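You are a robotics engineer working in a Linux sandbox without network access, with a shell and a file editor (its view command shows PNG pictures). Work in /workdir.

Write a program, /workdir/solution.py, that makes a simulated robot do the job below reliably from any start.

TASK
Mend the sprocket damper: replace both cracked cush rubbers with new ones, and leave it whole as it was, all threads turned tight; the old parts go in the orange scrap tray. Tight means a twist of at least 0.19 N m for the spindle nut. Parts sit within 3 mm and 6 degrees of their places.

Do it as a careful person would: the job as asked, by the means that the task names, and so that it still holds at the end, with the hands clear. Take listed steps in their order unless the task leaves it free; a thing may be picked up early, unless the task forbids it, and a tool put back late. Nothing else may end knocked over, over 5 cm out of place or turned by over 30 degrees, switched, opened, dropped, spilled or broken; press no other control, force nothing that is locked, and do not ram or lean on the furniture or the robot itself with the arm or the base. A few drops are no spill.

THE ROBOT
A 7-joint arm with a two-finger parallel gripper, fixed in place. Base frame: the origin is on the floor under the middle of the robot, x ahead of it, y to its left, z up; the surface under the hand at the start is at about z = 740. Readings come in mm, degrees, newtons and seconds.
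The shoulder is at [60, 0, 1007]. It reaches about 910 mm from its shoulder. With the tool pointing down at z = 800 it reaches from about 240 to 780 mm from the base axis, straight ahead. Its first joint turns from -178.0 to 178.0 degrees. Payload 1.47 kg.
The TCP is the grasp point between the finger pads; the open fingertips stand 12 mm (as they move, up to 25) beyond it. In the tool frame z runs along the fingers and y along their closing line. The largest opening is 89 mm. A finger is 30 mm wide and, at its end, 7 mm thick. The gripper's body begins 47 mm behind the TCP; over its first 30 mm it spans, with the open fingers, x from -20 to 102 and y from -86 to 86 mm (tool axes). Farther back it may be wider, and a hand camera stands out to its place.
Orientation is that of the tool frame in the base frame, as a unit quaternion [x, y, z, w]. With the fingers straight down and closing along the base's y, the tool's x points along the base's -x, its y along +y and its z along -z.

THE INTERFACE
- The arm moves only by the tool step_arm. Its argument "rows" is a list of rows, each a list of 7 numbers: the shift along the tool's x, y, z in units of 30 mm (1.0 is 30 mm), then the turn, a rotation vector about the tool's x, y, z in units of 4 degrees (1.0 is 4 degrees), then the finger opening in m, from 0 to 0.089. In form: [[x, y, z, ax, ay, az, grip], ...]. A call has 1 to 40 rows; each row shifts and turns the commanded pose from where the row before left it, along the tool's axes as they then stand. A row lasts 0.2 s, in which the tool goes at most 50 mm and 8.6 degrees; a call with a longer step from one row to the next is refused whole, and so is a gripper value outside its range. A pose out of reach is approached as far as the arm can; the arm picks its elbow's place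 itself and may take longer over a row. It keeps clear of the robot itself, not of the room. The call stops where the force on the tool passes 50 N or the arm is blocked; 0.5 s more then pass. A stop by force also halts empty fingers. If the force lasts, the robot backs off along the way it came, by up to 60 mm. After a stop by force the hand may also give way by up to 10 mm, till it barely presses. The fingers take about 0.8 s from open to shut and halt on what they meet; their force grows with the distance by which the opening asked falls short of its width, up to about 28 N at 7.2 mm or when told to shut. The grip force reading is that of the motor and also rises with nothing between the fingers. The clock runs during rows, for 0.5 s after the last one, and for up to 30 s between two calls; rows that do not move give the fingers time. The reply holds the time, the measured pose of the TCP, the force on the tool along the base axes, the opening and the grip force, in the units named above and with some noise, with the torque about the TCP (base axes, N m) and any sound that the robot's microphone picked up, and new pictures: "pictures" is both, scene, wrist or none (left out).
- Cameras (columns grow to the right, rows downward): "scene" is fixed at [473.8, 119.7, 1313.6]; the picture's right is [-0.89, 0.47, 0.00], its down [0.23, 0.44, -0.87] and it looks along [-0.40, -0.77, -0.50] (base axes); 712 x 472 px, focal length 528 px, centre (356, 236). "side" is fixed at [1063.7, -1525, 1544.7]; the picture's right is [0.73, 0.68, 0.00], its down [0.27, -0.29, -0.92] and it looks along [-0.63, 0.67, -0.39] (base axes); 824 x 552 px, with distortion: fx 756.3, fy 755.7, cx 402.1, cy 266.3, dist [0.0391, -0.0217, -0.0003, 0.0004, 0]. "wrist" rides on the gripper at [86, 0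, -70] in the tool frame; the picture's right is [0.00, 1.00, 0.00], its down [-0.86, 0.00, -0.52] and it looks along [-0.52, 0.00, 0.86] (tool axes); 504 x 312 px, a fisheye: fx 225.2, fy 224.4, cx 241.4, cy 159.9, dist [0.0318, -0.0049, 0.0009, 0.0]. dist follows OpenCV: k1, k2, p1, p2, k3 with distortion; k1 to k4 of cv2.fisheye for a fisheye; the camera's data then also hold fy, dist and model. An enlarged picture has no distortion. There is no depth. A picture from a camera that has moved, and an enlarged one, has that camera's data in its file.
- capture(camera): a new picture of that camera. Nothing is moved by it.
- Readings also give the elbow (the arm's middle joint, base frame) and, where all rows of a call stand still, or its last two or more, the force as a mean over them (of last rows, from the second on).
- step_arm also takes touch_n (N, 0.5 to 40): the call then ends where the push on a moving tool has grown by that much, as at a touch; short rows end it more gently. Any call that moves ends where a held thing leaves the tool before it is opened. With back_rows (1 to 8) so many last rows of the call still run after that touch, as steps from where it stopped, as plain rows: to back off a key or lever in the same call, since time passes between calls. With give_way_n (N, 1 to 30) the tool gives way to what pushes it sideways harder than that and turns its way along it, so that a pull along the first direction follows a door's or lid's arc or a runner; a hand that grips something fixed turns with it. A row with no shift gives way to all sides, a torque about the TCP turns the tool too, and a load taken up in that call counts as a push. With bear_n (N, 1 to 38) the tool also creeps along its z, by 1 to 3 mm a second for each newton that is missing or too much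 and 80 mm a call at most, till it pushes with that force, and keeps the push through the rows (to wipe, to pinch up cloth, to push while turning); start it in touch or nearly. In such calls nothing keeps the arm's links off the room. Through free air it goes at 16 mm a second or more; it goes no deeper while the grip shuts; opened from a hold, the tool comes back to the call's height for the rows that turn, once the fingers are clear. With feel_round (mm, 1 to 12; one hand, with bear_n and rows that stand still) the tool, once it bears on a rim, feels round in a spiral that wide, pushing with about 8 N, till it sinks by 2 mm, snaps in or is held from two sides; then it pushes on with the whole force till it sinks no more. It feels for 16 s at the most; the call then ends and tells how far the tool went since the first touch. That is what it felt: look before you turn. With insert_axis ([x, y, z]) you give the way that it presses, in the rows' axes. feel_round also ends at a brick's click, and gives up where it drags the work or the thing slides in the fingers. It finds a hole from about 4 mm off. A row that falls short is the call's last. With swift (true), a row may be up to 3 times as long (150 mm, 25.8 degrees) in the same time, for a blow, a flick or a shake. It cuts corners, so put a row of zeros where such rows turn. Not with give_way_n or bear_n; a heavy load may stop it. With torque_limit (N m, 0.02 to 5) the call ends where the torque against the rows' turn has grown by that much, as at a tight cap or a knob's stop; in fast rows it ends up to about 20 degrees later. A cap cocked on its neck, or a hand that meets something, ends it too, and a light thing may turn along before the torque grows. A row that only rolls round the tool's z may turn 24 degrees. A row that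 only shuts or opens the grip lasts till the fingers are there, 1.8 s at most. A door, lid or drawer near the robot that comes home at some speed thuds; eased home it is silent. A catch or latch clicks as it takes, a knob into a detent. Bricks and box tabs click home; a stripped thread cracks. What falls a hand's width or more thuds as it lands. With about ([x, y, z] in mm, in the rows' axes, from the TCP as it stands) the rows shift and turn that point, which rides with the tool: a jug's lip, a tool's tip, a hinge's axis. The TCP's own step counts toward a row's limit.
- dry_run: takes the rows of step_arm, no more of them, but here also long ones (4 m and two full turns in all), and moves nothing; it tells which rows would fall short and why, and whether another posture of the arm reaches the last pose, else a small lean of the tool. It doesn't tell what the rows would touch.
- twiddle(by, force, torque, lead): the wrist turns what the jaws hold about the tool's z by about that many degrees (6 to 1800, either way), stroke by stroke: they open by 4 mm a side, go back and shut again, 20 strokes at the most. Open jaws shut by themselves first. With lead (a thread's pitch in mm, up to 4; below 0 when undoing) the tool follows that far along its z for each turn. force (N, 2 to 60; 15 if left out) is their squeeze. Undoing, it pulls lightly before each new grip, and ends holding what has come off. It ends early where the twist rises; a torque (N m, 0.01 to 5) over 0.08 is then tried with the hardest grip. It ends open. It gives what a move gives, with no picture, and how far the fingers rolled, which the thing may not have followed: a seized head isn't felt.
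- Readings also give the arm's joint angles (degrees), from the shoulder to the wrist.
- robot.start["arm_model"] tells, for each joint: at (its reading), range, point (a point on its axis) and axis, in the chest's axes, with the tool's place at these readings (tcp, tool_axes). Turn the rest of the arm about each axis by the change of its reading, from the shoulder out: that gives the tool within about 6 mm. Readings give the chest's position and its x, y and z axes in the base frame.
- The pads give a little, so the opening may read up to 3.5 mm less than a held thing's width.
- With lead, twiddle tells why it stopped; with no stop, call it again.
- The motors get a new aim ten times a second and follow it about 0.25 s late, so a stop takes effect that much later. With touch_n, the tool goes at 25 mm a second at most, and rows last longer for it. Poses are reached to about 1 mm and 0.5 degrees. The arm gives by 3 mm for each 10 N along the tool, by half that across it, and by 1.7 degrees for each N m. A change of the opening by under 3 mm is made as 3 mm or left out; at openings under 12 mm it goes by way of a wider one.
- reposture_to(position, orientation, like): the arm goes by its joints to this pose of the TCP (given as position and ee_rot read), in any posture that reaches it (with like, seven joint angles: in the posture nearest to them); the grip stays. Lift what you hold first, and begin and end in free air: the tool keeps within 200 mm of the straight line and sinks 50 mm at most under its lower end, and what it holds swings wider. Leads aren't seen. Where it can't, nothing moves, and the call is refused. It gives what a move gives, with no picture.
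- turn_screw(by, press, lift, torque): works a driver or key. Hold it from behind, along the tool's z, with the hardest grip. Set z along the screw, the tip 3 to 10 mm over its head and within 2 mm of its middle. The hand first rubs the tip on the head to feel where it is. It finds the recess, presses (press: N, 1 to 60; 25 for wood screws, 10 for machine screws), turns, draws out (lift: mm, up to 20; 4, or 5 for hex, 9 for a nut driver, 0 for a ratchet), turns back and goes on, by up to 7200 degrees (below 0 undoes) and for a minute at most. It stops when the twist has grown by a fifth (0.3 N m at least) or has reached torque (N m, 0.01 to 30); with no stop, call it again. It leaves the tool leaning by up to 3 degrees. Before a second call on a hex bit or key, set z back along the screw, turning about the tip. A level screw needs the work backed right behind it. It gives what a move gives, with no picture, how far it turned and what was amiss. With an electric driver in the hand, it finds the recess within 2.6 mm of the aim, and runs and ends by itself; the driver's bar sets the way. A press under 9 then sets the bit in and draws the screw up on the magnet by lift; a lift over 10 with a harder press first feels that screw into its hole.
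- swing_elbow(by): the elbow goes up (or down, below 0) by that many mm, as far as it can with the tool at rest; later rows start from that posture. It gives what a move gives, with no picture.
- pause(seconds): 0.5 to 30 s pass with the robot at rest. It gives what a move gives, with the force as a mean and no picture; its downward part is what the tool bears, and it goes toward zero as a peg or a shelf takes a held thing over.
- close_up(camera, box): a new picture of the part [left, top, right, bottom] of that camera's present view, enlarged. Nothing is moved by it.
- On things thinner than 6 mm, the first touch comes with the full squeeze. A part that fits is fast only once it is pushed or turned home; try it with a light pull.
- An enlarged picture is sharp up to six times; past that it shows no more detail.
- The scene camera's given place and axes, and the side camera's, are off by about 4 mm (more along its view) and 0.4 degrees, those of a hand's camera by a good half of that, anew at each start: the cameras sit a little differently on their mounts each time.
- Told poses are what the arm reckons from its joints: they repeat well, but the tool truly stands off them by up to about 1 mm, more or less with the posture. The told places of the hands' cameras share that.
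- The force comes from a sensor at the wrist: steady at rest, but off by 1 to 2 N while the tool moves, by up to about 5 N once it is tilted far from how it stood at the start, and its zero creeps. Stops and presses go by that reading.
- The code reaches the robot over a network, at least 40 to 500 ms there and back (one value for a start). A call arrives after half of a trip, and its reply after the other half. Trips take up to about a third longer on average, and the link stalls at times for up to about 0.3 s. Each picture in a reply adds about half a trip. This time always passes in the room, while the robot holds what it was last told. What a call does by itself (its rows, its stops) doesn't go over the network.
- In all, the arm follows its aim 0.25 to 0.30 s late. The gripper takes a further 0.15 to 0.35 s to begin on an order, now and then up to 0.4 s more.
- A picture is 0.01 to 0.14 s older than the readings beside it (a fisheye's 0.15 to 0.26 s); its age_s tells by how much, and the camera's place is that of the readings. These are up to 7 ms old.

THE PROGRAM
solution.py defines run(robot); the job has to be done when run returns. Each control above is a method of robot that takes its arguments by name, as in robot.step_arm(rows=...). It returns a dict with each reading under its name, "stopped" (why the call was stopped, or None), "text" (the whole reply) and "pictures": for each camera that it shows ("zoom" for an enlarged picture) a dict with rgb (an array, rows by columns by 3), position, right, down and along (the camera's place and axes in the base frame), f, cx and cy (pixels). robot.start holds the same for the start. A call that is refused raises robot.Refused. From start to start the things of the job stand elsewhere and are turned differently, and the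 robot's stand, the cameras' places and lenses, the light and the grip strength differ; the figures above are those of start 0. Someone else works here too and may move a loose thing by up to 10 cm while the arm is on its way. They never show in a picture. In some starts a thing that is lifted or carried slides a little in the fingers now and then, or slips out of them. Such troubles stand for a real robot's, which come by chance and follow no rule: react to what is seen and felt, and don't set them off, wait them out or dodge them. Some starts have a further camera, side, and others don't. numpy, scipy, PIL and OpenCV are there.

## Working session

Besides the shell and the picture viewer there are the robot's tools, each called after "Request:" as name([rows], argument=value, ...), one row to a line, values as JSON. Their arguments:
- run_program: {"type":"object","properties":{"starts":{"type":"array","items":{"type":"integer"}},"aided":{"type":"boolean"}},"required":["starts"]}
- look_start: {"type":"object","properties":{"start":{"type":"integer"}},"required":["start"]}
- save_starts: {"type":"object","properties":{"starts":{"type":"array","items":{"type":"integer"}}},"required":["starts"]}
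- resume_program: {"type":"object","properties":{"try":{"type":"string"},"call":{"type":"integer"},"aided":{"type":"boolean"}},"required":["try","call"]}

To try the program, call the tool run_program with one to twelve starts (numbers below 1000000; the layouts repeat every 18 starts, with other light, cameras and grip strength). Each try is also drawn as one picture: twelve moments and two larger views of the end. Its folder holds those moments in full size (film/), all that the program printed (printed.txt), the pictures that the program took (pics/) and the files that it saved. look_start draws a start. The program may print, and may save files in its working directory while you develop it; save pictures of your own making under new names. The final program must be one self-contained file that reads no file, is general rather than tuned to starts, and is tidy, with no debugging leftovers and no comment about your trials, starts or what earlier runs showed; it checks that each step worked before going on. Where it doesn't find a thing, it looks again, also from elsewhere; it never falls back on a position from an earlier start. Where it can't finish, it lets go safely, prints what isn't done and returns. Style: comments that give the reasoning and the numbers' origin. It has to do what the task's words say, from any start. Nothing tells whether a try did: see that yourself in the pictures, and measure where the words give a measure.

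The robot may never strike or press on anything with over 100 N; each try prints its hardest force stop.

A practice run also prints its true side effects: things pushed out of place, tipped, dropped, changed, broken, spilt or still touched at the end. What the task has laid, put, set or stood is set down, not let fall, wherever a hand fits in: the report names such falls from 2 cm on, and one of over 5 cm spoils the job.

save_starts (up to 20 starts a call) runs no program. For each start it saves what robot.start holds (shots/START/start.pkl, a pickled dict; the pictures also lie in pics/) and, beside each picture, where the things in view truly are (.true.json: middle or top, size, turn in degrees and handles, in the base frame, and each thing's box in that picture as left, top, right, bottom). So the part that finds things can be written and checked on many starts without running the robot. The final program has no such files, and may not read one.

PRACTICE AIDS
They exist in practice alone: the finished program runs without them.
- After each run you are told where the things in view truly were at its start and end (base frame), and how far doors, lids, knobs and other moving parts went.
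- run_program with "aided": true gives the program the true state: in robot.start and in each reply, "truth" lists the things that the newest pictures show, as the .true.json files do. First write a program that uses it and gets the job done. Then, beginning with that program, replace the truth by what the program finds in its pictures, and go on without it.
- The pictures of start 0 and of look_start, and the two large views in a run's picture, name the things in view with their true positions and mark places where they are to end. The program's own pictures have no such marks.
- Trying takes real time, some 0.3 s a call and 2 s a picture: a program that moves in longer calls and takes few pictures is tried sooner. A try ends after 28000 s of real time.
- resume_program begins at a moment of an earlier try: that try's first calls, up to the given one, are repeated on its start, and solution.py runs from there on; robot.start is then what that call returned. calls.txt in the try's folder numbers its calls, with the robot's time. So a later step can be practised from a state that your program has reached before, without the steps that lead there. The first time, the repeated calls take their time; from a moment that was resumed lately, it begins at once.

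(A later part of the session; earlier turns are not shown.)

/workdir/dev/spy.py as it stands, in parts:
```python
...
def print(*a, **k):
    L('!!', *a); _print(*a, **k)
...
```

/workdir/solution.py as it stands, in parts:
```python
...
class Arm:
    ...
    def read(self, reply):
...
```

```bash
cd /workdir && sed -n 860,1250p solution.py
```

```text
        height = points[:, 2] - self.z
        feet = points[:, :2] - np.outer(np.minimum(height, LEAFLET_TOP) * LEAFLET_DEPTH / LEAFLET_TOP, self.back)
        return np.maximum(0.8 * self.lookup(self.before_leaflet, feet) + 4, height - LEAFLET_TOP)

    def clearance(self, points, part, floor=-np.inf):
        """Distance of points from the known things other than part, below zero inside one.
        Things that don't rise above floor are left out."""
        xy, z = points[:, :2], points[:, 2]
        solids = [(off_oblong(xy, self.plate, PLATE_SIDE, PLATE_SIDE), self.z + PLATE_TOP),
                  (norm(xy - self.hub) - HUB_RADIUS, self.z + HUB_TOP),
                  (norm(xy - self.hub) - SPINDLE_RADIUS, self.z + SPINDLE_TOP),
                  (abs(off_oblong(xy, self.tray, *TRAY_SIZE)) - 2, self.z + TRAY_TOP)]
        for other in self.others(part):
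            kind, beside, foot = other.kind, norm(xy - other.pose[:2]), other.pose[2]
            solids.append((beside - min(kind.radius, BOSS_RADIUS), foot + kind.height))
            if kind is CARRIER:
                solids.append((beside - kind.radius, foot + DISC_TOP))
        return np.min([np.where((beside > 0) & (z > top), np.hypot(beside, z - top), np.maximum(beside, z - top))
                       for beside, top in solids if top > floor] + [np.full(len(z), 99)], 0)

    def room(self, position, rotation, gap, part, floor=-np.inf):
        """The least clearance of the hand from everything but part."""
        points = position + hand_points(gap) @ rotation.T
        return min(self.off_leaflet(points).min(), self.clearance(points, part, floor).min())

    def floors(self, part):
        """(middle, radius, height) of each raised level on which a fallen part can come to rest."""
        floors = [(self.hub, 110, self.z + PLATE_TOP), (self.tray[:2], 70, self.z + TRAY_FLOOR),
                  (self.hub, HUB_RADIUS, self.z + HUB_TOP), (self.hub, 10, self.z + THREAD_START)]
        for other in self.others(part):
            floors.append((other.pose[:2], BOSS_RADIUS, other.pose[2] + other.kind.height))
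            if other.kind is CARRIER:
                floors.append((other.pose[:2], CARRIER.radius, other.pose[2] + DISC_TOP))
            elif other.kind is RUBBER and other.seat is not None and part.kind is CARRIER:
                floors.append((self.hub, 30, other.pose[2] + RUBBER.height))
        return floors

    def fits(self, part, middle, rotation):
        """Whether a part could lie there; what is seen inside a known thing is an edge of that thing."""
        points = middle + 0.8 * part.kind.solid.points @ rotation.T
        return np.percentile(self.clearance(points, part), 25) > -2.5

    def place(self, part, middle, rotation):
        """Enter a part that has been found. The small ones look the same upside down."""
        yaw, lean = yaw_and_lean(rotation if rotation[2, 2] > 0 else rotation @ DOWNWARD)
        part.seen_at([*(middle - part.kind.height / 2 * UP), yaw], lean)
        if off_oblong(middle[:2], self.tray, *TRAY_SIZE) < -8 and middle[2] < self.z + TRAY_TOP:
            part.place = 'tray' if part.worn else 'astray'
        elif part.seat is not None and norm((part.pose - part.seat)[:3]) < 4 and norm(lean) < 8:
            part.place, part.lean, part.pose[:3] = 'hub', LEVEL, part.seat[:3]
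        elif abs(part.pose[2] - self.z) < 3 and norm(lean) < 6:
            part.place, part.lean, part.pose[2] = 'loose', LEVEL, self.z
        else:
            part.place = 'astray'

    def scrap_place(self, part):
        """A place in the tray with room for the fingers, from its walls and from what lies there."""
        spots = self.tray[:2] + turned(list(product((-32, -26, 26, 32), range(-20, 21, 10))), self.tray[3])
        taken = [p.pose[:2] for p in self.others(part) if p.place == 'tray'] + self.shunned
        return max(spots, key=lambda spot: min([norm(spot - xy) for xy in taken] + [52])
                   - 0.3 * norm(spot - self.tray[:2]) - 0.3 * max(norm(spot - SHOULDER[:2]) - STRETCH, 0))

    def ease(self, part):
        """Maps of how well the hand gets at a part in each place: the slack left to the open fingers, and a
        score that also favours being near the hub, well clear of the edge and the leaflet, and in easy reach."""
        xy = self.xy
        taken = [(p.pose[:2], p.kind.radius + 15 * (p.kind is CARRIER))
                 for p in self.others(part) if p.place in ('bench', 'loose', 'tray')]
        # The carrier needs the widest place, so that is kept free while the small parts are parked.
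        taken += [(self.parking(p), CARRIER.radius + 15) for p in self.others(part)
                  if p.kind is CARRIER and p.place == 'hub']
        beside = np.min([abs(off_oblong(xy, self.tray, *TRAY_SIZE))]
                        + [norm(xy - spot) - radius for spot, radius in taken], 0)
        plate = off_oblong(xy, self.plate, PLATE_SIDE, PLATE_SIDE)
        hub, far = norm(xy - self.hub) - HUB_RADIUS, norm(xy - SHOULDER[:2])
        if part.kind is CARRIER:
            # It stands on its pins, so its disc may overhang the low plate and the bench's edge.
            slack = np.min([beside - 82, hub - 82, plate - 55, self.inside - 55, self.before_leaflet - 65], 0)
            score = np.minimum(slack, 30) - 0.2 * np.maximum(far - 660, 0)
        else:
            # The hub, with the carrier on it, is tall enough to meet the gripper's body.
            slack = np.min([beside - 30, hub - 60, plate - 25, self.inside - 28], 0)
            score = (np.minimum(slack, 20) + 0.15 * np.minimum(self.inside, 90) - 0.15 * np.maximum(far - 600, 0)
                     + 0.2 * np.minimum(self.before_leaflet, 130) - np.maximum(far - 680, 0))
        return slack, score + 3 * np.minimum(slack - 10, 0) - 0.03 * hub

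    def parking(self, part):
        xy = self.xy
        slack, score = self.ease(part)
        score -= sum(40 * (norm(xy - spot) < 35) for spot in self.shunned)
        score[(slack < -4) | (off_oblong(xy, self.tray, *TRAY_SIZE) < 0)
              | (norm(xy - SHOULDER[:2]) > STRETCH - 10) | (norm(xy) < 300)] = -np.inf
        if score.max() == -np.inf:
            raise GiveUp(f'there is no free place for the {part.name}')
        return xy[np.unravel_index(score.argmax(), score.shape)]

    def ways_out(self, part, floor):
        """(merit, place) for the places to which a part can be slid in a straight line."""
        spots = part.pose[:2] + np.multiply.outer(np.arange(0, 111, 5), unit(np.arange(0, 360, 10))).reshape(-1, 2)
        free = np.minimum(self.clearance(at(spots, floor + 1), part, floor + 2), self.lookup(self.inside, spots))
        least = np.minimum.accumulate(free.reshape(-1, 36)).ravel()
        length = norm(spots - spots[0])
        passable = (least > min(free[0], part.kind.radius) - 3) & (length > 12)
        merit = 0.3 * self.lookup(self.ease(part)[1], spots) - 0.02 * length
        return list(zip(merit[passable], spots[passable]))

    def stands(self, near):
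        """Places to search from, in rings round near, as far as they lie over the bench and within reach."""
        spots = near + np.vstack([(0, 0), 130 * unit(np.arange(0, 360, 60)), 260 * unit(np.arange(15, 360, 30))])
        return spots[(self.lookup(self.inside, spots) > -30) & (norm(spots) > 290)
                     & (norm(spots - SHOULDER[:2]) < STRETCH + 50)]


# ------------------------------------------------------------------------------------------------
# The hand, moved by the foot of the part that it holds or is about to take

TRAVEL = SPINDLE_TOP + 21  # the foot's height over the bench on the way from place to place
ALOFT = 370                # the TCP's height at which even a held carrier clears the leaflet by 45 mm
MOST_LEAN = 32             # the camera still clears the bench by 20 mm at this lean


class Hand(Arm):
    """offset is the foot in tool axes, tilt the lean (seen from the heading) at which the part stands
    upright, and twist the part's yaw over the heading."""

    def __init__(self, robot):
        super().__init__(robot)
        self.bench_z = 740.0  # the task's figure, until the true height has been felt
        self.twist = 0.0
        self.plan_grip(NUT)

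    def plan_grip(self, kind):
        self.offset, self.tilt = (finger_reach(kind.width) + kind.tips) * UP, LEVEL

    @property
    def foot(self):
        return self.position + self.rotation @ self.offset

    def tool_pose(self, point, heading):
        """The (position, heading, lean) of the tool that puts the foot on point."""
        lean = attitude(heading) @ self.tilt
        for _ in range(2):
            lean = reaching_lean(point - attitude(heading, lean) @ self.offset, lean)
        return point - attitude(heading, lean) @ self.offset, heading, lean

    def foot_to(self, point, heading=None, **options):
        if heading is None:
            heading = heading_and_lean(self.aim_rotation)[0]
        return self.move(*self.tool_pose(point, heading), **options)

    def lift(self, by, step):
        self.rise(self.position[2] + by, step)

    def clear(self, step=20, touch=None):
        self.rise(self.position[2] + self.bench_z + TRAVEL - self.foot[2], step, touch)

    def travel(self, point, heading):
        if norm((point - self.foot)[:2]) > 12 or abs(self.turn_to(point, heading)) > 12:
            self.clear()
            self.cross(*self.tool_pose(at(point, max(point[2], self.bench_z + TRAVEL)), heading))
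        self.foot_to(point, heading, step=20, rest=1)

    def close_on(self, part):
        """Grip, and note how the part lies in the fingers. The gap may be wider by a nut's corners."""
        kind = part.kind
        self.jaws(0)
        if not -3.5 < self.gap - kind.width < 4.5:
            raise Trouble(f'the fingers shut to {self.gap} mm')
        self.holding, self.held_gap, part.place = True, self.gap, 'hand'
        rotation = self.aim_rotation.T @ part.rotation
        swing = np.cross(rotation[:, 2] * np.sign(rotation[2, 2]), UP)
        angle = np.degrees(np.arcsin(min(norm(swing), 1)))
        self.tilt = swing / max(norm(swing), 1e-9) * min(angle, MOST_LEAN)
        depth = kind.solid.depth(DOWNWARD @ spun(self.tilt) @ rotation)
        self.offset = self.rotation.T @ (part.middle - self.position) + depth * spun(-self.tilt) @ UP
        self.twist = part.pose[3] - self.heading

    def reckon(self, part):
        part.pose, part.lean = np.array([*self.foot, self.heading + self.twist]), LEVEL

    def lose(self, part):
        """Count the part as lost. Fingers that are shut on something, perhaps the spindle, are opened;
        those that have met may be resting on the part, and would drag it along by opening."""
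        if part.place == 'hand':
            self.reckon(part)
        part.place = 'lost'
        if self.opening == 0 and self.gap > 3:
            self.jaws(part.kind.opening)

    def let_go(self, part, place):
        self.reckon(part)
        part.place = place
        self.jaws(part.kind.opening)
        self.lift(part.kind.height - part.kind.tips + 8, step=6)
        self.plan_grip(part.kind)


# ------------------------------------------------------------------------------------------------
# Looking for things. The score limits lie between what true matches reach (0.6 and more for an upright
# model, 0.5 for a solid) and what clutter does.

class Scout:
    def __init__(self, robot, hand):
        self.robot, self.hand, self.eye = robot, hand, Eye(robot, hand)
        self.bench = None

    def find_damper(self):
        """The sprocket's pose. Guesses come from the first pictures, then from looks all round."""
        hand, z = self.hand, self.hand.bench_z
        guesses = [g for picture in self.robot.start['pictures'].values() for g in damper_guesses(View(picture), z)]
        # From here the hand passes over anything on the bench, and the whole sprocket is in view.
        high = z + 320
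        hand.straighten(z + ALOFT)
        hand.rise(high)
        for way in (None, 0, -45, 45, -90, 90):
            if way is not None:
                hand.move(at(SHOULDER[:2] + 480 * unit(way), high + 60), way, rest=1)
                guesses = damper_guesses(self.eye.wide(), z)
            for pose, score in sorted(guesses, key=lambda guess: -guess[1])[:2]:
                if score < 0.28:
                    break
                hand.move(at(pose, high), azimuth(pose) - np.copysign(135, hand.roll), rest=1)
                view = self.eye.close(pose[:3], 120)
                pose, score = search(view, CARRIER.rims, pose[:2], pose[2], 60, 1, CARRIER.yaws)
                if score > 0.45:
                    return refined(view, DISC_RIMS, pose)
        raise Trouble('the damper was not found')

    def survey(self):
        """Measure the damper and map the bench. Returns the stack from the top down, and the new rubbers."""
        hand, eye = self.hand, self.eye
        carrier = self.find_damper()
        xy = carrier[:2]
        # Pictures give heights poorly, so all of them are counted from a touch on the spindle's tip.
        hand.opening = 0
        hand.move(at(xy, hand.bench_z + SPINDLE_TOP + 55), step=20)
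        tip = hand.feel_height(xy, hand.bench_z + SPINDLE_TOP, 10)
        hand.lift(40, step=20)
        if abs(tip - SPINDLE_TOP - hand.bench_z) > 15:
            raise Trouble('the spindle is not where it was seen')
        z = hand.bench_z = tip - SPINDLE_TOP
        hand.opening = 89
        wide, whole, top = [], [], []
        for roll in np.copysign(1, hand.roll) * np.array([135, 45, -45, -135]):
            hand.move(at(xy, z + 270), azimuth(xy) - roll, rest=2)
            wide.append(eye.wide().picture)
            whole.append(eye.close(at(xy, z + 30), 115).picture)
            top.append(eye.close(at(xy, z + 160), 35).picture)

        def rough(pictures, model, height, yaws):
            found = [search(View(picture), model, xy, z + height, 10, 0.7, yaws) for picture in pictures]
            return max(found, key=lambda sighting: sighting[1])[0]

        plate, carrier, nut, tip = eye.calibrate([
            (PLATE_RIMS, rough(whole, PLATE_RIMS, 0, np.arange(0, 90, 1.5)), whole),
            (DISC_RIMS, [*xy, z + CARRIER.seat, carrier[3]], whole),
            (NUT.rims, rough(top, NUT.rims, NUT.seat, NUT.yaws), top),
            (TIP_RIM, [*xy, tip, 0], top)])
        hub = (2 * nut[:2] + tip[:2] + carrier[:2]) / 4
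        stack = [Part(name, kind, [*hub, z + kind.seat, yaw], 'hub') for name, kind, yaw in (
            ('nut', NUT, nut[3]), ('washer', WASHER, 0), ('spacer', SPACER, 0), ('carrier', CARRIER, carrier[3]))]
        views = [View(picture, eye.mount) for picture in wide]
        self.bench = bench = Bench(views, plate, hub)
        tray, score = max((tray_in(view, hub, z, 420) for view in views), key=lambda sighting: sighting[1])
        if score > 0.3:
            bench.tray = tray
        else:
            self.find_tray()
        spares = self.spares_in(views)
        bench.parts = stack + spares
        bench.outline()
        return stack, spares

    def spares_in(self, views):
        """The two new rubbers: dark things of the right shape on bare bench. One that doesn't show counts
        as lost, and is searched for when its turn comes."""
        bench, found = self.bench, []
        for view in views:
            for pose, score in sightings(view, RUBBER.rims, bench.hub, bench.z, 400, 1.5, count=12):
                around, top = ring_colours(view, pose, [23, 29], 0), ring_colours(view, pose, [9, 11, 13], 26)
                bare = bench.is_bare(around)
                if (score > 0.45 and bare.mean() > 0.25 and bench.is_bare(top).mean() < 0.6
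                        and np.median(top) < 0.75 * np.median(around[bare])):
                    found.append((score, pose))
        spares = []
        for _, pose in sorted(found, key=lambda sighting: -sighting[0]):
            if all(norm(pose - spare.pose) > 25 for spare in spares):
                spares.append(Part('new rubber', RUBBER, pose, 'bench'))
        near = spares[0].pose if spares else [*bench.hub, bench.z, 0]
        return (spares + [Part('new rubber', RUBBER, near, 'lost') for _ in range(2)])[:2]

    def find_tray(self):
        """Look at the tray from above. If it has been moved, what lies in it has gone along."""
        bench = self.bench
        for stand in bench.stands(bench.hub if bench.tray is None else bench.tray[:2]):
            for _ in range(3):
                self.hand.travel(at(stand, bench.z + TRAVEL), azimuth(stand))
                tray, score = tray_in(self.eye.wide(), stand, bench.z, 250)
                if score < 0.5:
                    break
                for part in bench.parts:
                    if part.place == 'tray':
                        turn = wrap(tray[3] - bench.tray[3], 180)
                        part.pose[:2] = tray[:2] + turned(part.pose[:2] - bench.tray[:2], turn)
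                bench.tray = tray
                if norm(tray[:2] - stand) < 15:
                    return
                stand = tray[:2]
        raise GiveUp('the scrap tray was not found')

    def look_round(self, point, radius):
        """Pictures of a place from three sides; the hand stands back a little, so as not to hide it."""
        hand, bench, views = self.hand, self.bench, []
        hand.opening = 89
        hand.plan_grip(NUT)
        z = bench.z + TRAVEL + radius / 4
        if bench.off_leaflet(at(point, z + 50)[None]) < radius / 3 + 75:
            z = bench.z + LEAFLET_TOP + 10
        for roll in np.copysign(1, hand.roll) * np.array([120, 0, -120]):
            heading = azimuth(point) - roll
            hand.travel(at(point[:2] + radius / 3 * unit(heading), z), heading)
            views.append(self.eye.close(point, radius))
        return views

    def cracked_rubbers(self, carrier):
        """The two cracked rubbers among the five. They have gone grey, and are at least twice as pale."""
        bench = self.bench
        cups = [np.array([*(bench.hub + CUP_RING * unit(carrier.seat[3] + a)), bench.z + RUBBER.seat, 0])
                for a in FIFTHS]
        views = []
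        for radius in (75, 90, 105):
            views += self.look_round(at(bench.hub, bench.z + 85), radius)
            pale = np.median([[np.median(ring_colours(view, cup, [8.5, 10, 11.5], RUBBER.height).mean(1))
                               for cup in cups] for view in views], 0)
            order = np.argsort(-pale)
            if pale[order[1]] > 1.25 * pale[order[2]]:
                rubbers = [Part('cracked rubber' if worn else 'sound rubber', RUBBER, cup, 'hub', worn)
                           for cup, worn in zip(cups, pale >= pale[order[1]])]
                bench.parts += rubbers
                return [rubber for rubber in rubbers if rubber.worn]
        raise GiveUp('the cracked rubbers cannot be told from the sound ones')

    def sight(self, part):
        """Measure a part that should stand upright within 20 mm of its pose."""
        kind = part.kind
        view = self.eye.close(part.middle, kind.radius + 30)
        step = 1.0 if kind is CARRIER else 0.5
        for pose, score in sightings(view, kind.rims, part.pose[:2], part.pose[2], 20, step, kind.yaws):
            if score > 0.55 and all(norm((pose - other.pose)[:3]) > 15 for other in self.bench.others(part)):
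                return part.seen_at(refined(view, DISC_RIMS if kind is CARRIER else kind.rims, pose))
        raise Trouble('it does not stand where it was')

    def sight_on_seat(self, part, foot):
        """Whether the part shows on its seat's axis with its foot at that height. The spindle or the cup
        hides much of it, so a weak match is enough."""
        kind, seat = part.kind, part.seat
        for view in self.look_round(at(seat, foot + kind.height), kind.radius + 25):
            pose, score = search(view, kind.rims, seat[:2], foot, 2, 0.5, kind.yaws)
            if score > 0.4:
                part.seen_at([*seat[:2], foot, refined(view, kind.rims, pose)[3]])
                return True
        return False

    def hunt(self, part):
        """Search for a part from ever farther places, and confirm a find from close by."""
        bench, kind = self.bench, part.kind
        if kind is RUBBER:
            # The scrapped rubbers must be where they are thought to be, or one could be taken for this.
            self.find_tray()
        for stand in bench.stands(part.pose[:2]):
            views = self.look_round(at(stand, bench.z + 50), 120)
            for score, middle, rotation in self.guesses(part, views, stand)[:2]:
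                if score < 0.35:
                    break
                score, middle, rotation = kind.solid.refined(self.look_round(middle, kind.radius + 25),
                                                             middle, rotation)
                if score > 0.45:
                    return bench.place(part, middle, rotation)
        raise GiveUp(f'the {part.name} was not found')

    def guesses(self, part, views, stand):
        """(score, middle, rotation), the best first. Each level is searched in tiles that are small
        enough for the perspective to be the same all over them."""
        bench, kind, found = self.bench, part.kind, []
        for centre, radius, floor in [(stand, 110, bench.z)] + bench.floors(part):
            half = radius / np.ceil(radius / 38)
            ticks = np.arange(half - radius, radius, 2 * half)
            for xy in [centre + (x, y) for x in ticks for y in ticks]:
                if norm(xy - stand) < 150:
                    found += kind.solid.sightings(views, kind.attitudes, xy, floor, half)
```

```bash
cd /workdir && sed -n 1250,1630p solution.py
```

```text
        def best(guesses):
            return sorted((guess for guess in guesses if bench.fits(part, *guess[1:])), key=lambda guess: -guess[0])

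        return best(kind.solid.refined(views, *guess[1:]) for guess in best(found)[:8])


# ------------------------------------------------------------------------------------------------
# The job

LOOK = 75      # the foot's height over a part from which the camera sees it between the open fingers
TORQUE = 0.35  # N m: well over the 0.19 asked for, and within what the fingers can pass on


class Job:
    def __init__(self, robot):
        self.hand = Hand(robot)
        self.scout = Scout(robot, self.hand)
        self.troubles = (Trouble, robot.Refused)
        self.bench = None
        self.plan = []
        # Only a part that was gripped upright, and has met nothing since, is fit to go on.
        self.square = False
        # The troubles with the present part: in all, and since it was last held or slid.
        self.setbacks = self.misses = 0
        self.chance = np.random.default_rng(0)

    def best_of(self, options):
        """The (merit, ...) with the most merit; after setbacks it varies, so as not to fail alike again."""
        if not options:
            raise Trouble('the hand cannot get there')
        return max(options, key=lambda option: option[0] + self.setbacks * self.chance.normal())[1:]

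    def best_heading(self, part, point, headings=range(0, 360, 5)):
        """(heading, room) for having the foot at point with room for the open hand, both fingers at
        one height, little turning, and the last joint away from its stop."""
        hand, options = self.hand, []
        for heading in headings:
            position, _, lean = hand.tool_pose(point, heading)
            if hand.reaches(position, heading, lean):
                on_axis = norm(point[:2] - self.bench.hub) < 15
                room = 20 if on_axis else self.bench.room(position, attitude(heading, lean), part.kind.opening, part)
                merit = (min(room, 20) - 3 * abs(lean[:2] @ unit(heading))
                         - norm(lean - attitude(heading) @ hand.tilt) - 0.01 * abs(hand.turn_to(position, heading))
                         - 0.1 * max(abs(hand.roll_at(position, heading)) - 145, 0))
                options.append((merit, heading, room))
        return self.best_of(options)

    def find(self, part):
        """A part that was last near its seat has most likely stayed or slid back there, so it is felt for."""
        hand, kind, seat = self.hand, part.kind, part.seat
        if seat is not None and norm((part.pose - seat)[:2]) < 40:
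            hand.opening = kind.feeler
            hand.plan_grip(kind)
            hand.travel(at(seat, self.bench.z + TRAVEL), self.best_heading(part, seat[:3])[0])
            foot = hand.feel_height(seat[:2], seat[2] + kind.height + 9, 11) - kind.height
            hand.clear()
            if foot > -np.inf and self.scout.sight_on_seat(part, foot):
                part.place = 'hub'
                return
        self.scout.hunt(part)

    # Taking hold

    def grip_headings(self, part):
        return part.pose[3] + 90 + np.arange(0, 360, part.kind.flats or 5)

    def grip(self, part, heading):
        """Come down round an upright part and shut the fingers."""
        hand, kind, point = self.hand, part.kind, part.pose[:3]
        hand.settle(*hand.tool_pose(point + (max(kind.height - kind.tips, 10) + 6) * UP, heading), step=15)
        if kind is WASHER and part.place != 'hub':
            # It is so thin that the fingertips have to rest on the bench.
            arrived = hand.foot_to(point - 6 * UP, step=2, touch=2) and hand.foot[2] < point[2] + 0.5
        else:
            # On the spindle the washer overhangs the spacer, so the fingers can reach past its underside.
            arrived = not hand.foot_to(point - (kind is WASHER) * UP, step=4, touch=4, rest=1)
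        if not arrived:
            raise Trouble('the fingers did not come down beside it')
        hand.close_on(part)
        self.square = norm(hand.tilt) < 3

    def take_off(self, part):
        hand = self.hand
        hand.plan_grip(part.kind)
        heading, _ = self.best_heading(part, part.pose[:3], self.grip_headings(part))
        hand.opening = part.kind.opening
        hand.travel(part.pose[:3] + 45 * UP, heading)
        self.grip(part, heading)
        if part.kind is NUT:
            # The thread is six turns long.
            hand.twiddle(-720, torque=0.6, calls=6)
            if not hand.holding:
                raise Trouble('it did not come off its thread')
        hand.lift(30, step=3)

    def pick_up(self, part):
        hand, kind = self.hand, part.kind
        hand.plan_grip(kind)
        headings = self.grip_headings(part)
        if kind is CARRIER:
            # Grip it so that the last joint can also turn it back to the yaw that it had on the hub.
            headings = [h for h in headings if abs(hand.roll_at(part.seat, h + part.seat[3] - part.pose[3])) < 150]
        heading, room = self.best_heading(part, part.pose[:3], headings)
        # The washer is so thin that only level fingertips catch it.
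        if room < 2 or self.misses > 2 or kind is WASHER and reaching_lean(part.pose[:3] + hand.offset).any():
            part.place = 'astray'
            return
        hand.opening = kind.opening
        hand.travel(part.pose[:3] + LOOK * UP, heading)
        planned = part.pose.copy()
        self.scout.sight(part)
        # If it has been moved, the grip has to be planned anew.
        if norm((part.pose - planned)[:2]) < 8:
            self.grip(part, heading + part.pose[3] - planned[3])
            hand.lift(20, step=6)

    def come_down(self, position, heading, lean, opening):
        """Go to a cramped place from above, by feel."""
        hand = self.hand
        hand.opening = opening
        hand.cross(at(position, max(hand.position[2], position[2])), heading, lean)
        if hand.move(position, heading, lean, step=5, touch=5):
            raise Trouble('something is in the way')
        hand.settle(position, heading, lean)

    def salvage(self, part):
        """Take up a part that lies on its side, leans, or is hemmed in. The fingers close across its axis,
        and are pitched toward that axis, so that pitching them back sets the part upright again."""
        hand, kind, options = self.hand, part.kind, []
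        floor = part.middle[2] - kind.solid.depth(part.rotation)
        outside = hand_points(kind.opening)
        # deepest is how far the fingertips are to go past the part's middle.
        deepest, most_lean, pitches = 8, MOST_LEAN + 3, range(-90, 91, 15)
        if kind is CARRIER:
            # Its disc is in the fingers' way, so the hand has to lean nearly as it does.
            deepest, most_lean, pitches = kind.height / 2 - kind.tips, 45, (-12, 0, 12)
        for turn, pitch, shift in product(range(0, 360, {NUT: 30, CARRIER: 36}.get(kind, 15)), pitches, (-8, 0, 8)):
            rotation = part.rotation @ attitude(turn + 90) @ spun([0, pitch, 0])
            heading, lean = heading_and_lean(rotation)
            level = part.middle + rotation @ [shift, 0, -finger_reach(kind.width)]
            if norm(lean) > most_lean or abs(rotation[2, 1]) > 0.35 or not hand.reaches(level, heading, lean):
                continue
            depth = min(deepest, (level[2] + (outside @ rotation[2]).min() - floor) / -rotation[2, 2])
            overlap = kind.height / 2 * np.cos(np.radians(pitch))
            room = self.bench.room(level + depth * rotation[:, 2], rotation, kind.opening, part, floor + 2)
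            if depth + overlap > 3 and room > -8:
                merit = (2 * min(room, 6) + min(depth + overlap, 6) - 0.12 * max(abs(pitch) - MOST_LEAN, 0)
                         - 0.05 * norm(lean) - 8 * abs(rotation[2, 1]) - 0.15 * abs(shift)
                         - 3 * (kind is NUT and turn % 60 != 0))
                options.append((merit, level, rotation, overlap, room))
        patience = max([0] + [2 if room > 0 else 1 for *_, room in options])
        if self.misses >= patience and kind is not CARRIER and floor < self.bench.z + PLATE_TOP + 4:
            return self.slide(part, floor)
        level, rotation, overlap, _ = self.best_of(options)
        along, (heading, lean) = rotation[:, 2], heading_and_lean(rotation)
        self.come_down(level + (deepest - 35) * along, heading, lean, kind.opening)
        hand.move(level + deepest * along, heading, lean, step=2, touch=2)
        if (hand.position - level) @ along + overlap < 1.5:
            raise Trouble('the fingers did not come down beside it')
        hand.close_on(part)
        self.square = False
        self.bench.shunned.append(part.pose[:2].copy())
        hand.lift(20, step=4)

    def slide(self, part, floor):
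        """Draw a part that the open fingers cannot get at into the open, under the shut fingertips."""
        hand, options = self.hand, []
        top = at(part.pose, 2 * part.middle[2] - floor)
        shift = at(self.best_of(self.bench.ways_out(part, floor))[0] - top[:2], 0)
        leans = [LEVEL] + [size * at(unit(way), 0) for size in (12, 24) for way in range(0, 360, 45)]
        for heading, lean in product(range(0, 360, 15), leans):
            rotation = attitude(heading, lean)
            start = top - finger_reach(0) * rotation[:, 2]
            if all(hand.reaches(start + share * shift, heading, lean) for share in (0, 1)):
                room = min(self.bench.room(start + share * shift, rotation, 0, part, floor + 2)
                           for share in (0, 0.5, 1))
                options.append((min(room, 10) - 0.2 * norm(lean) - 0.1 * abs(lean[:2] @ unit(heading)),
                                start, heading, lean))
        start, heading, lean = self.best_of(options)
        self.come_down(start + 20 * UP, heading, lean, 0)
        hand.move(start - 10 * UP, heading, lean, step=2, touch=2)
        if hand.position[2] > start[2] + 10:
            raise Trouble('something is in the way')
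        hand.wipe(shift, 6)
        hand.lift(20, step=5)
        part.pose[:3] += shift
        part.place, self.misses = 'lost', 0

    # Putting down

    def set_down(self, part, xy, floor, place):
        """Lower the part until it is felt to rest, let go, and see that it stands."""
        hand = self.hand
        hand.travel(at(xy, floor + 40), self.best_heading(part, at(xy, floor))[0])
        touch = 4 if part.kind is CARRIER else 2
        rests = (hand.foot_to(at(xy, floor + 4), step=5, touch=touch + 1)
                 or hand.foot_to(at(xy, floor - 10), step=1.5, touch=touch))
        if not rests or hand.foot[2] > floor + 14:
            self.bench.shunned.append(xy)
            raise Trouble('it did not come to rest on a flat place')
        hand.let_go(part, place)
        part.pose[2] = floor
        hand.foot_to(part.pose[:3] + LOOK * UP, step=20, rest=1)
        self.scout.sight(part)

    def park(self, part):
        self.set_down(part, self.bench.parking(part), self.bench.z, 'bench')

    def scrap(self, part):
        self.scout.find_tray()
        self.set_down(part, self.bench.scrap_place(part), self.bench.z + TRAY_FLOOR, 'tray')

    # Fitting

    def slip_on(self, part):
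        """Bring the part over the spindle or the cup, and feel it into place."""
        hand, kind, seat = self.hand, part.kind, part.seat
        mouth = at(seat, self.bench.z + kind.mouth)
        if kind is CARRIER:
            # Any fifth of a turn fits the pins into the rubbers; its former yaw is preferred.
            headings = [h for h in seat[3] - hand.twist + FIFTHS if hand.reaches(mouth, h, LEVEL)]
            heading, _ = self.best_heading(part, seat[:3], headings[:1])
        else:
            heading, _ = self.best_heading(part, seat[:3])
        hand.travel(mouth + 15 * UP, heading)
        self.square = False
        for spiral in (3, 5):
            hand.foot_to(mouth + 3 * UP, step=3, touch=3)
            hand.settle(*hand.tool_pose(mouth + 3 * UP, heading))
            hand.feel_in(kind.push, spiral)
            if hand.foot[2] < self.bench.z + kind.entered:
                return
            hand.foot_to(at(hand.foot, mouth[2] + 15), step=5)
        raise Trouble('it did not go on')

    def press_home(self, part):
        """Feel the part's top against the height that it had, and press on it where that is called for."""
        hand, kind = self.hand, part.kind
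        top = part.seat[2] + kind.height
        hand.jaws(kind.feeler)

        def proud(force=0):
            if force:
                hand.press(force)
            return hand.feel_height(part.seat[:2], top, 4) - top

        # A push fit takes up to 35 N, and a rubber that has not snapped in stands over 3 mm proud.
        slack, last_push = (2.4, 45) if kind is RUBBER else (1.5, 20)
        height = proud()
        if kind is RUBBER and height > -slack:
            height = proud(37)
        if height > slack:
            height = proud(last_push)
        if abs(height) > slack:
            raise Trouble('it is not home')

    def fit(self, part):
        self.slip_on(part)
        if part.kind is NUT:
            self.hand.twiddle(720, TORQUE, calls=4)
        tight = part.kind is not NUT or 'rose to the torque' in self.hand.stopped
        self.hand.let_go(part, 'hub')
        if not tight:
            raise Trouble('it did not get tight')
        self.press_home(part)
        # The carrier would sit just as low with its pins between the rubbers, so its yaw is checked.
        if part.kind is CARRIER and not (self.scout.sight_on_seat(part, part.seat[2])
                                         and abs(wrap(part.pose[3] - part.seat[3], 72)) < 8):
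            raise Trouble('its pins are not in the rubbers')
        part.seen_at(part.seat)
        part.place = 'home'

    # The order of things

    def advance(self, part, goal):
        """One step toward the goal, from wherever the part is. After a setback the hand rises by feel."""
        self.hand.clear(step=10, touch=20 if self.setbacks else None)
        self.hand.straighten(self.bench.z + ALOFT)
        if part.place == 'lost':
            self.find(part)
        elif part.place == 'astray':
            self.salvage(part)
        elif part.place == 'hub':
            self.take_off(part)
        elif part.place != 'hand':
            self.pick_up(part)
        elif goal == 'tray':
            self.scrap(part)
        elif goal == 'home' and self.square:
            self.fit(part)
        else:
            self.park(part)

    def bring(self, part, goal):
        """After any trouble, a part that isn't in the fingers is looked for before it is touched again."""
        self.setbacks = self.misses = 0
        for _ in range(60):
            if part.place == goal:
                return
            if part.place == 'hand':
                self.misses = 0
            try:
                self.advance(part, goal)
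            except self.troubles as trouble:
                print(f'{part.name}: {trouble}')
                self.setbacks += 1
                self.misses += 1
                if not self.hand.holding:
                    self.hand.lose(part)
            if self.setbacks > 12:
                break
        raise GiveUp(f'the {part.name} could not be brought to its place')

    def attempt(self, look):
        """Looking changes nothing, so it can simply be done again."""
        for _ in range(2):
            try:
                return look()
            except self.troubles as trouble:
                print(trouble)
        return look()

    def check_scrap(self, cracked):
        hand = self.hand
        hand.opening = 89
        self.scout.find_tray()
        for part in cracked:
            try:
                hand.travel(at(part.pose, self.bench.z + TRAVEL), hand.heading)
                self.scout.sight(part)
            except Trouble:
                part.place = 'lost'
                self.bring(part, 'tray')

    def mend(self):
        stack, spares = self.attempt(self.scout.survey)
        self.bench = self.scout.bench
        self.plan = [(part, 'home') for part in spares + stack[::-1]]
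        for part in stack:
            self.bring(part, 'bench')
        cracked = self.attempt(lambda: self.scout.cracked_rubbers(stack[-1]))
        for old, new in zip(cracked, spares):
            new.seat = old.seat
        self.plan[:0] = [(part, 'tray') for part in cracked]
        for part, goal in self.plan:
            self.bring(part, goal)
        self.attempt(lambda: self.check_scrap(cracked))

    def stand_down(self):
        """Put down whatever is still in the fingers, and take the hand clear of the work."""
        hand = self.hand
        for part, _ in self.plan:
            if part.place == 'hand' and hand.holding:
                with suppress(GiveUp, *self.troubles):
                    self.park(part)
        with suppress(*self.troubles):
            if hand.holding:
                hand.foot_to(at(hand.foot, hand.bench_z - 5), step=4, touch=3)
                hand.jaws(89)
            hand.rise(hand.bench_z + 280, touch=20)


def run(robot):
    job = Job(robot)
    try:
        job.mend()
        print('Done: both rubbers are replaced, the nut is tight, and the old rubbers are in the tray.')
    except (GiveUp, Trouble, robot.Refused) as reason:
        left = [f'the {part.name} is not {"in the tray" if goal == "tray" else "fitted"}'
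                for part, goal in job.plan if part.place != goal]
        print(f'Not done: {reason}.', '; '.join(left) if job.plan else 'Nothing has been taken apart.')
    job.stand_down()
```

```bash
cd /workdir && python - <<'E'
import ast,re,collections
src=open('solution.py').read()
t=ast.parse(src)
names=collections.Counter()
for n in ast.walk(t):
    if isinstance(n,ast.Name) and isinstance(n.ctx,ast.Load): names[n.id]+=1
    if isinstance(n,ast.Attribute) and isinstance(n.ctx,ast.Load): names[n.attr]+=1
for n in ast.walk(t):
    if isinstance(n,(ast.FunctionDef,ast.ClassDef)) and not names[n.name] and not n.name.startswith('__'): print('unused def',n.name)
    if isinstance(n,ast.Name) and isinstance(n.ctx,ast.Store) and not names[n.id] and n.id!='_': print('unused var',n.id,n.lineno)
    if isinstance(n,ast.Attribute) and isinstance(n.ctx,ast.Store) and not names[n.attr]: print('unused attr',n.attr,n.lineno)
    if isinstance(n,(ast.Import,ast.ImportFrom)):
        for a in n.names:
            if not names[a.asname or a.name]: print('unused import',a.name)
    if isinstance(n,ast.FunctionDef):
        used={m.id for m in ast.walk(n) if isinstance(m,ast.Name) and isinstance(m.ctx,ast.Load)}
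        for a in n.args.args:
            if a.arg not in used and a.arg!='self': print('unused arg',n.name,a.arg)
        st={m.id for m in ast.walk(n) if isinstance(m,ast.Name) and isinstance(m.ctx,ast.Store)}
        for s in st-used-{'_'}: print('unused local',n.name,s)
E
grep -n -i -E "start [0-9]|trial|earlier run|try [0-9]" solution.py; md5sum solution.py
```

```text
unused arg edge_field step
unused def run
4d64bff6298a9434f2af35f56dcca2f3  solution.py
```

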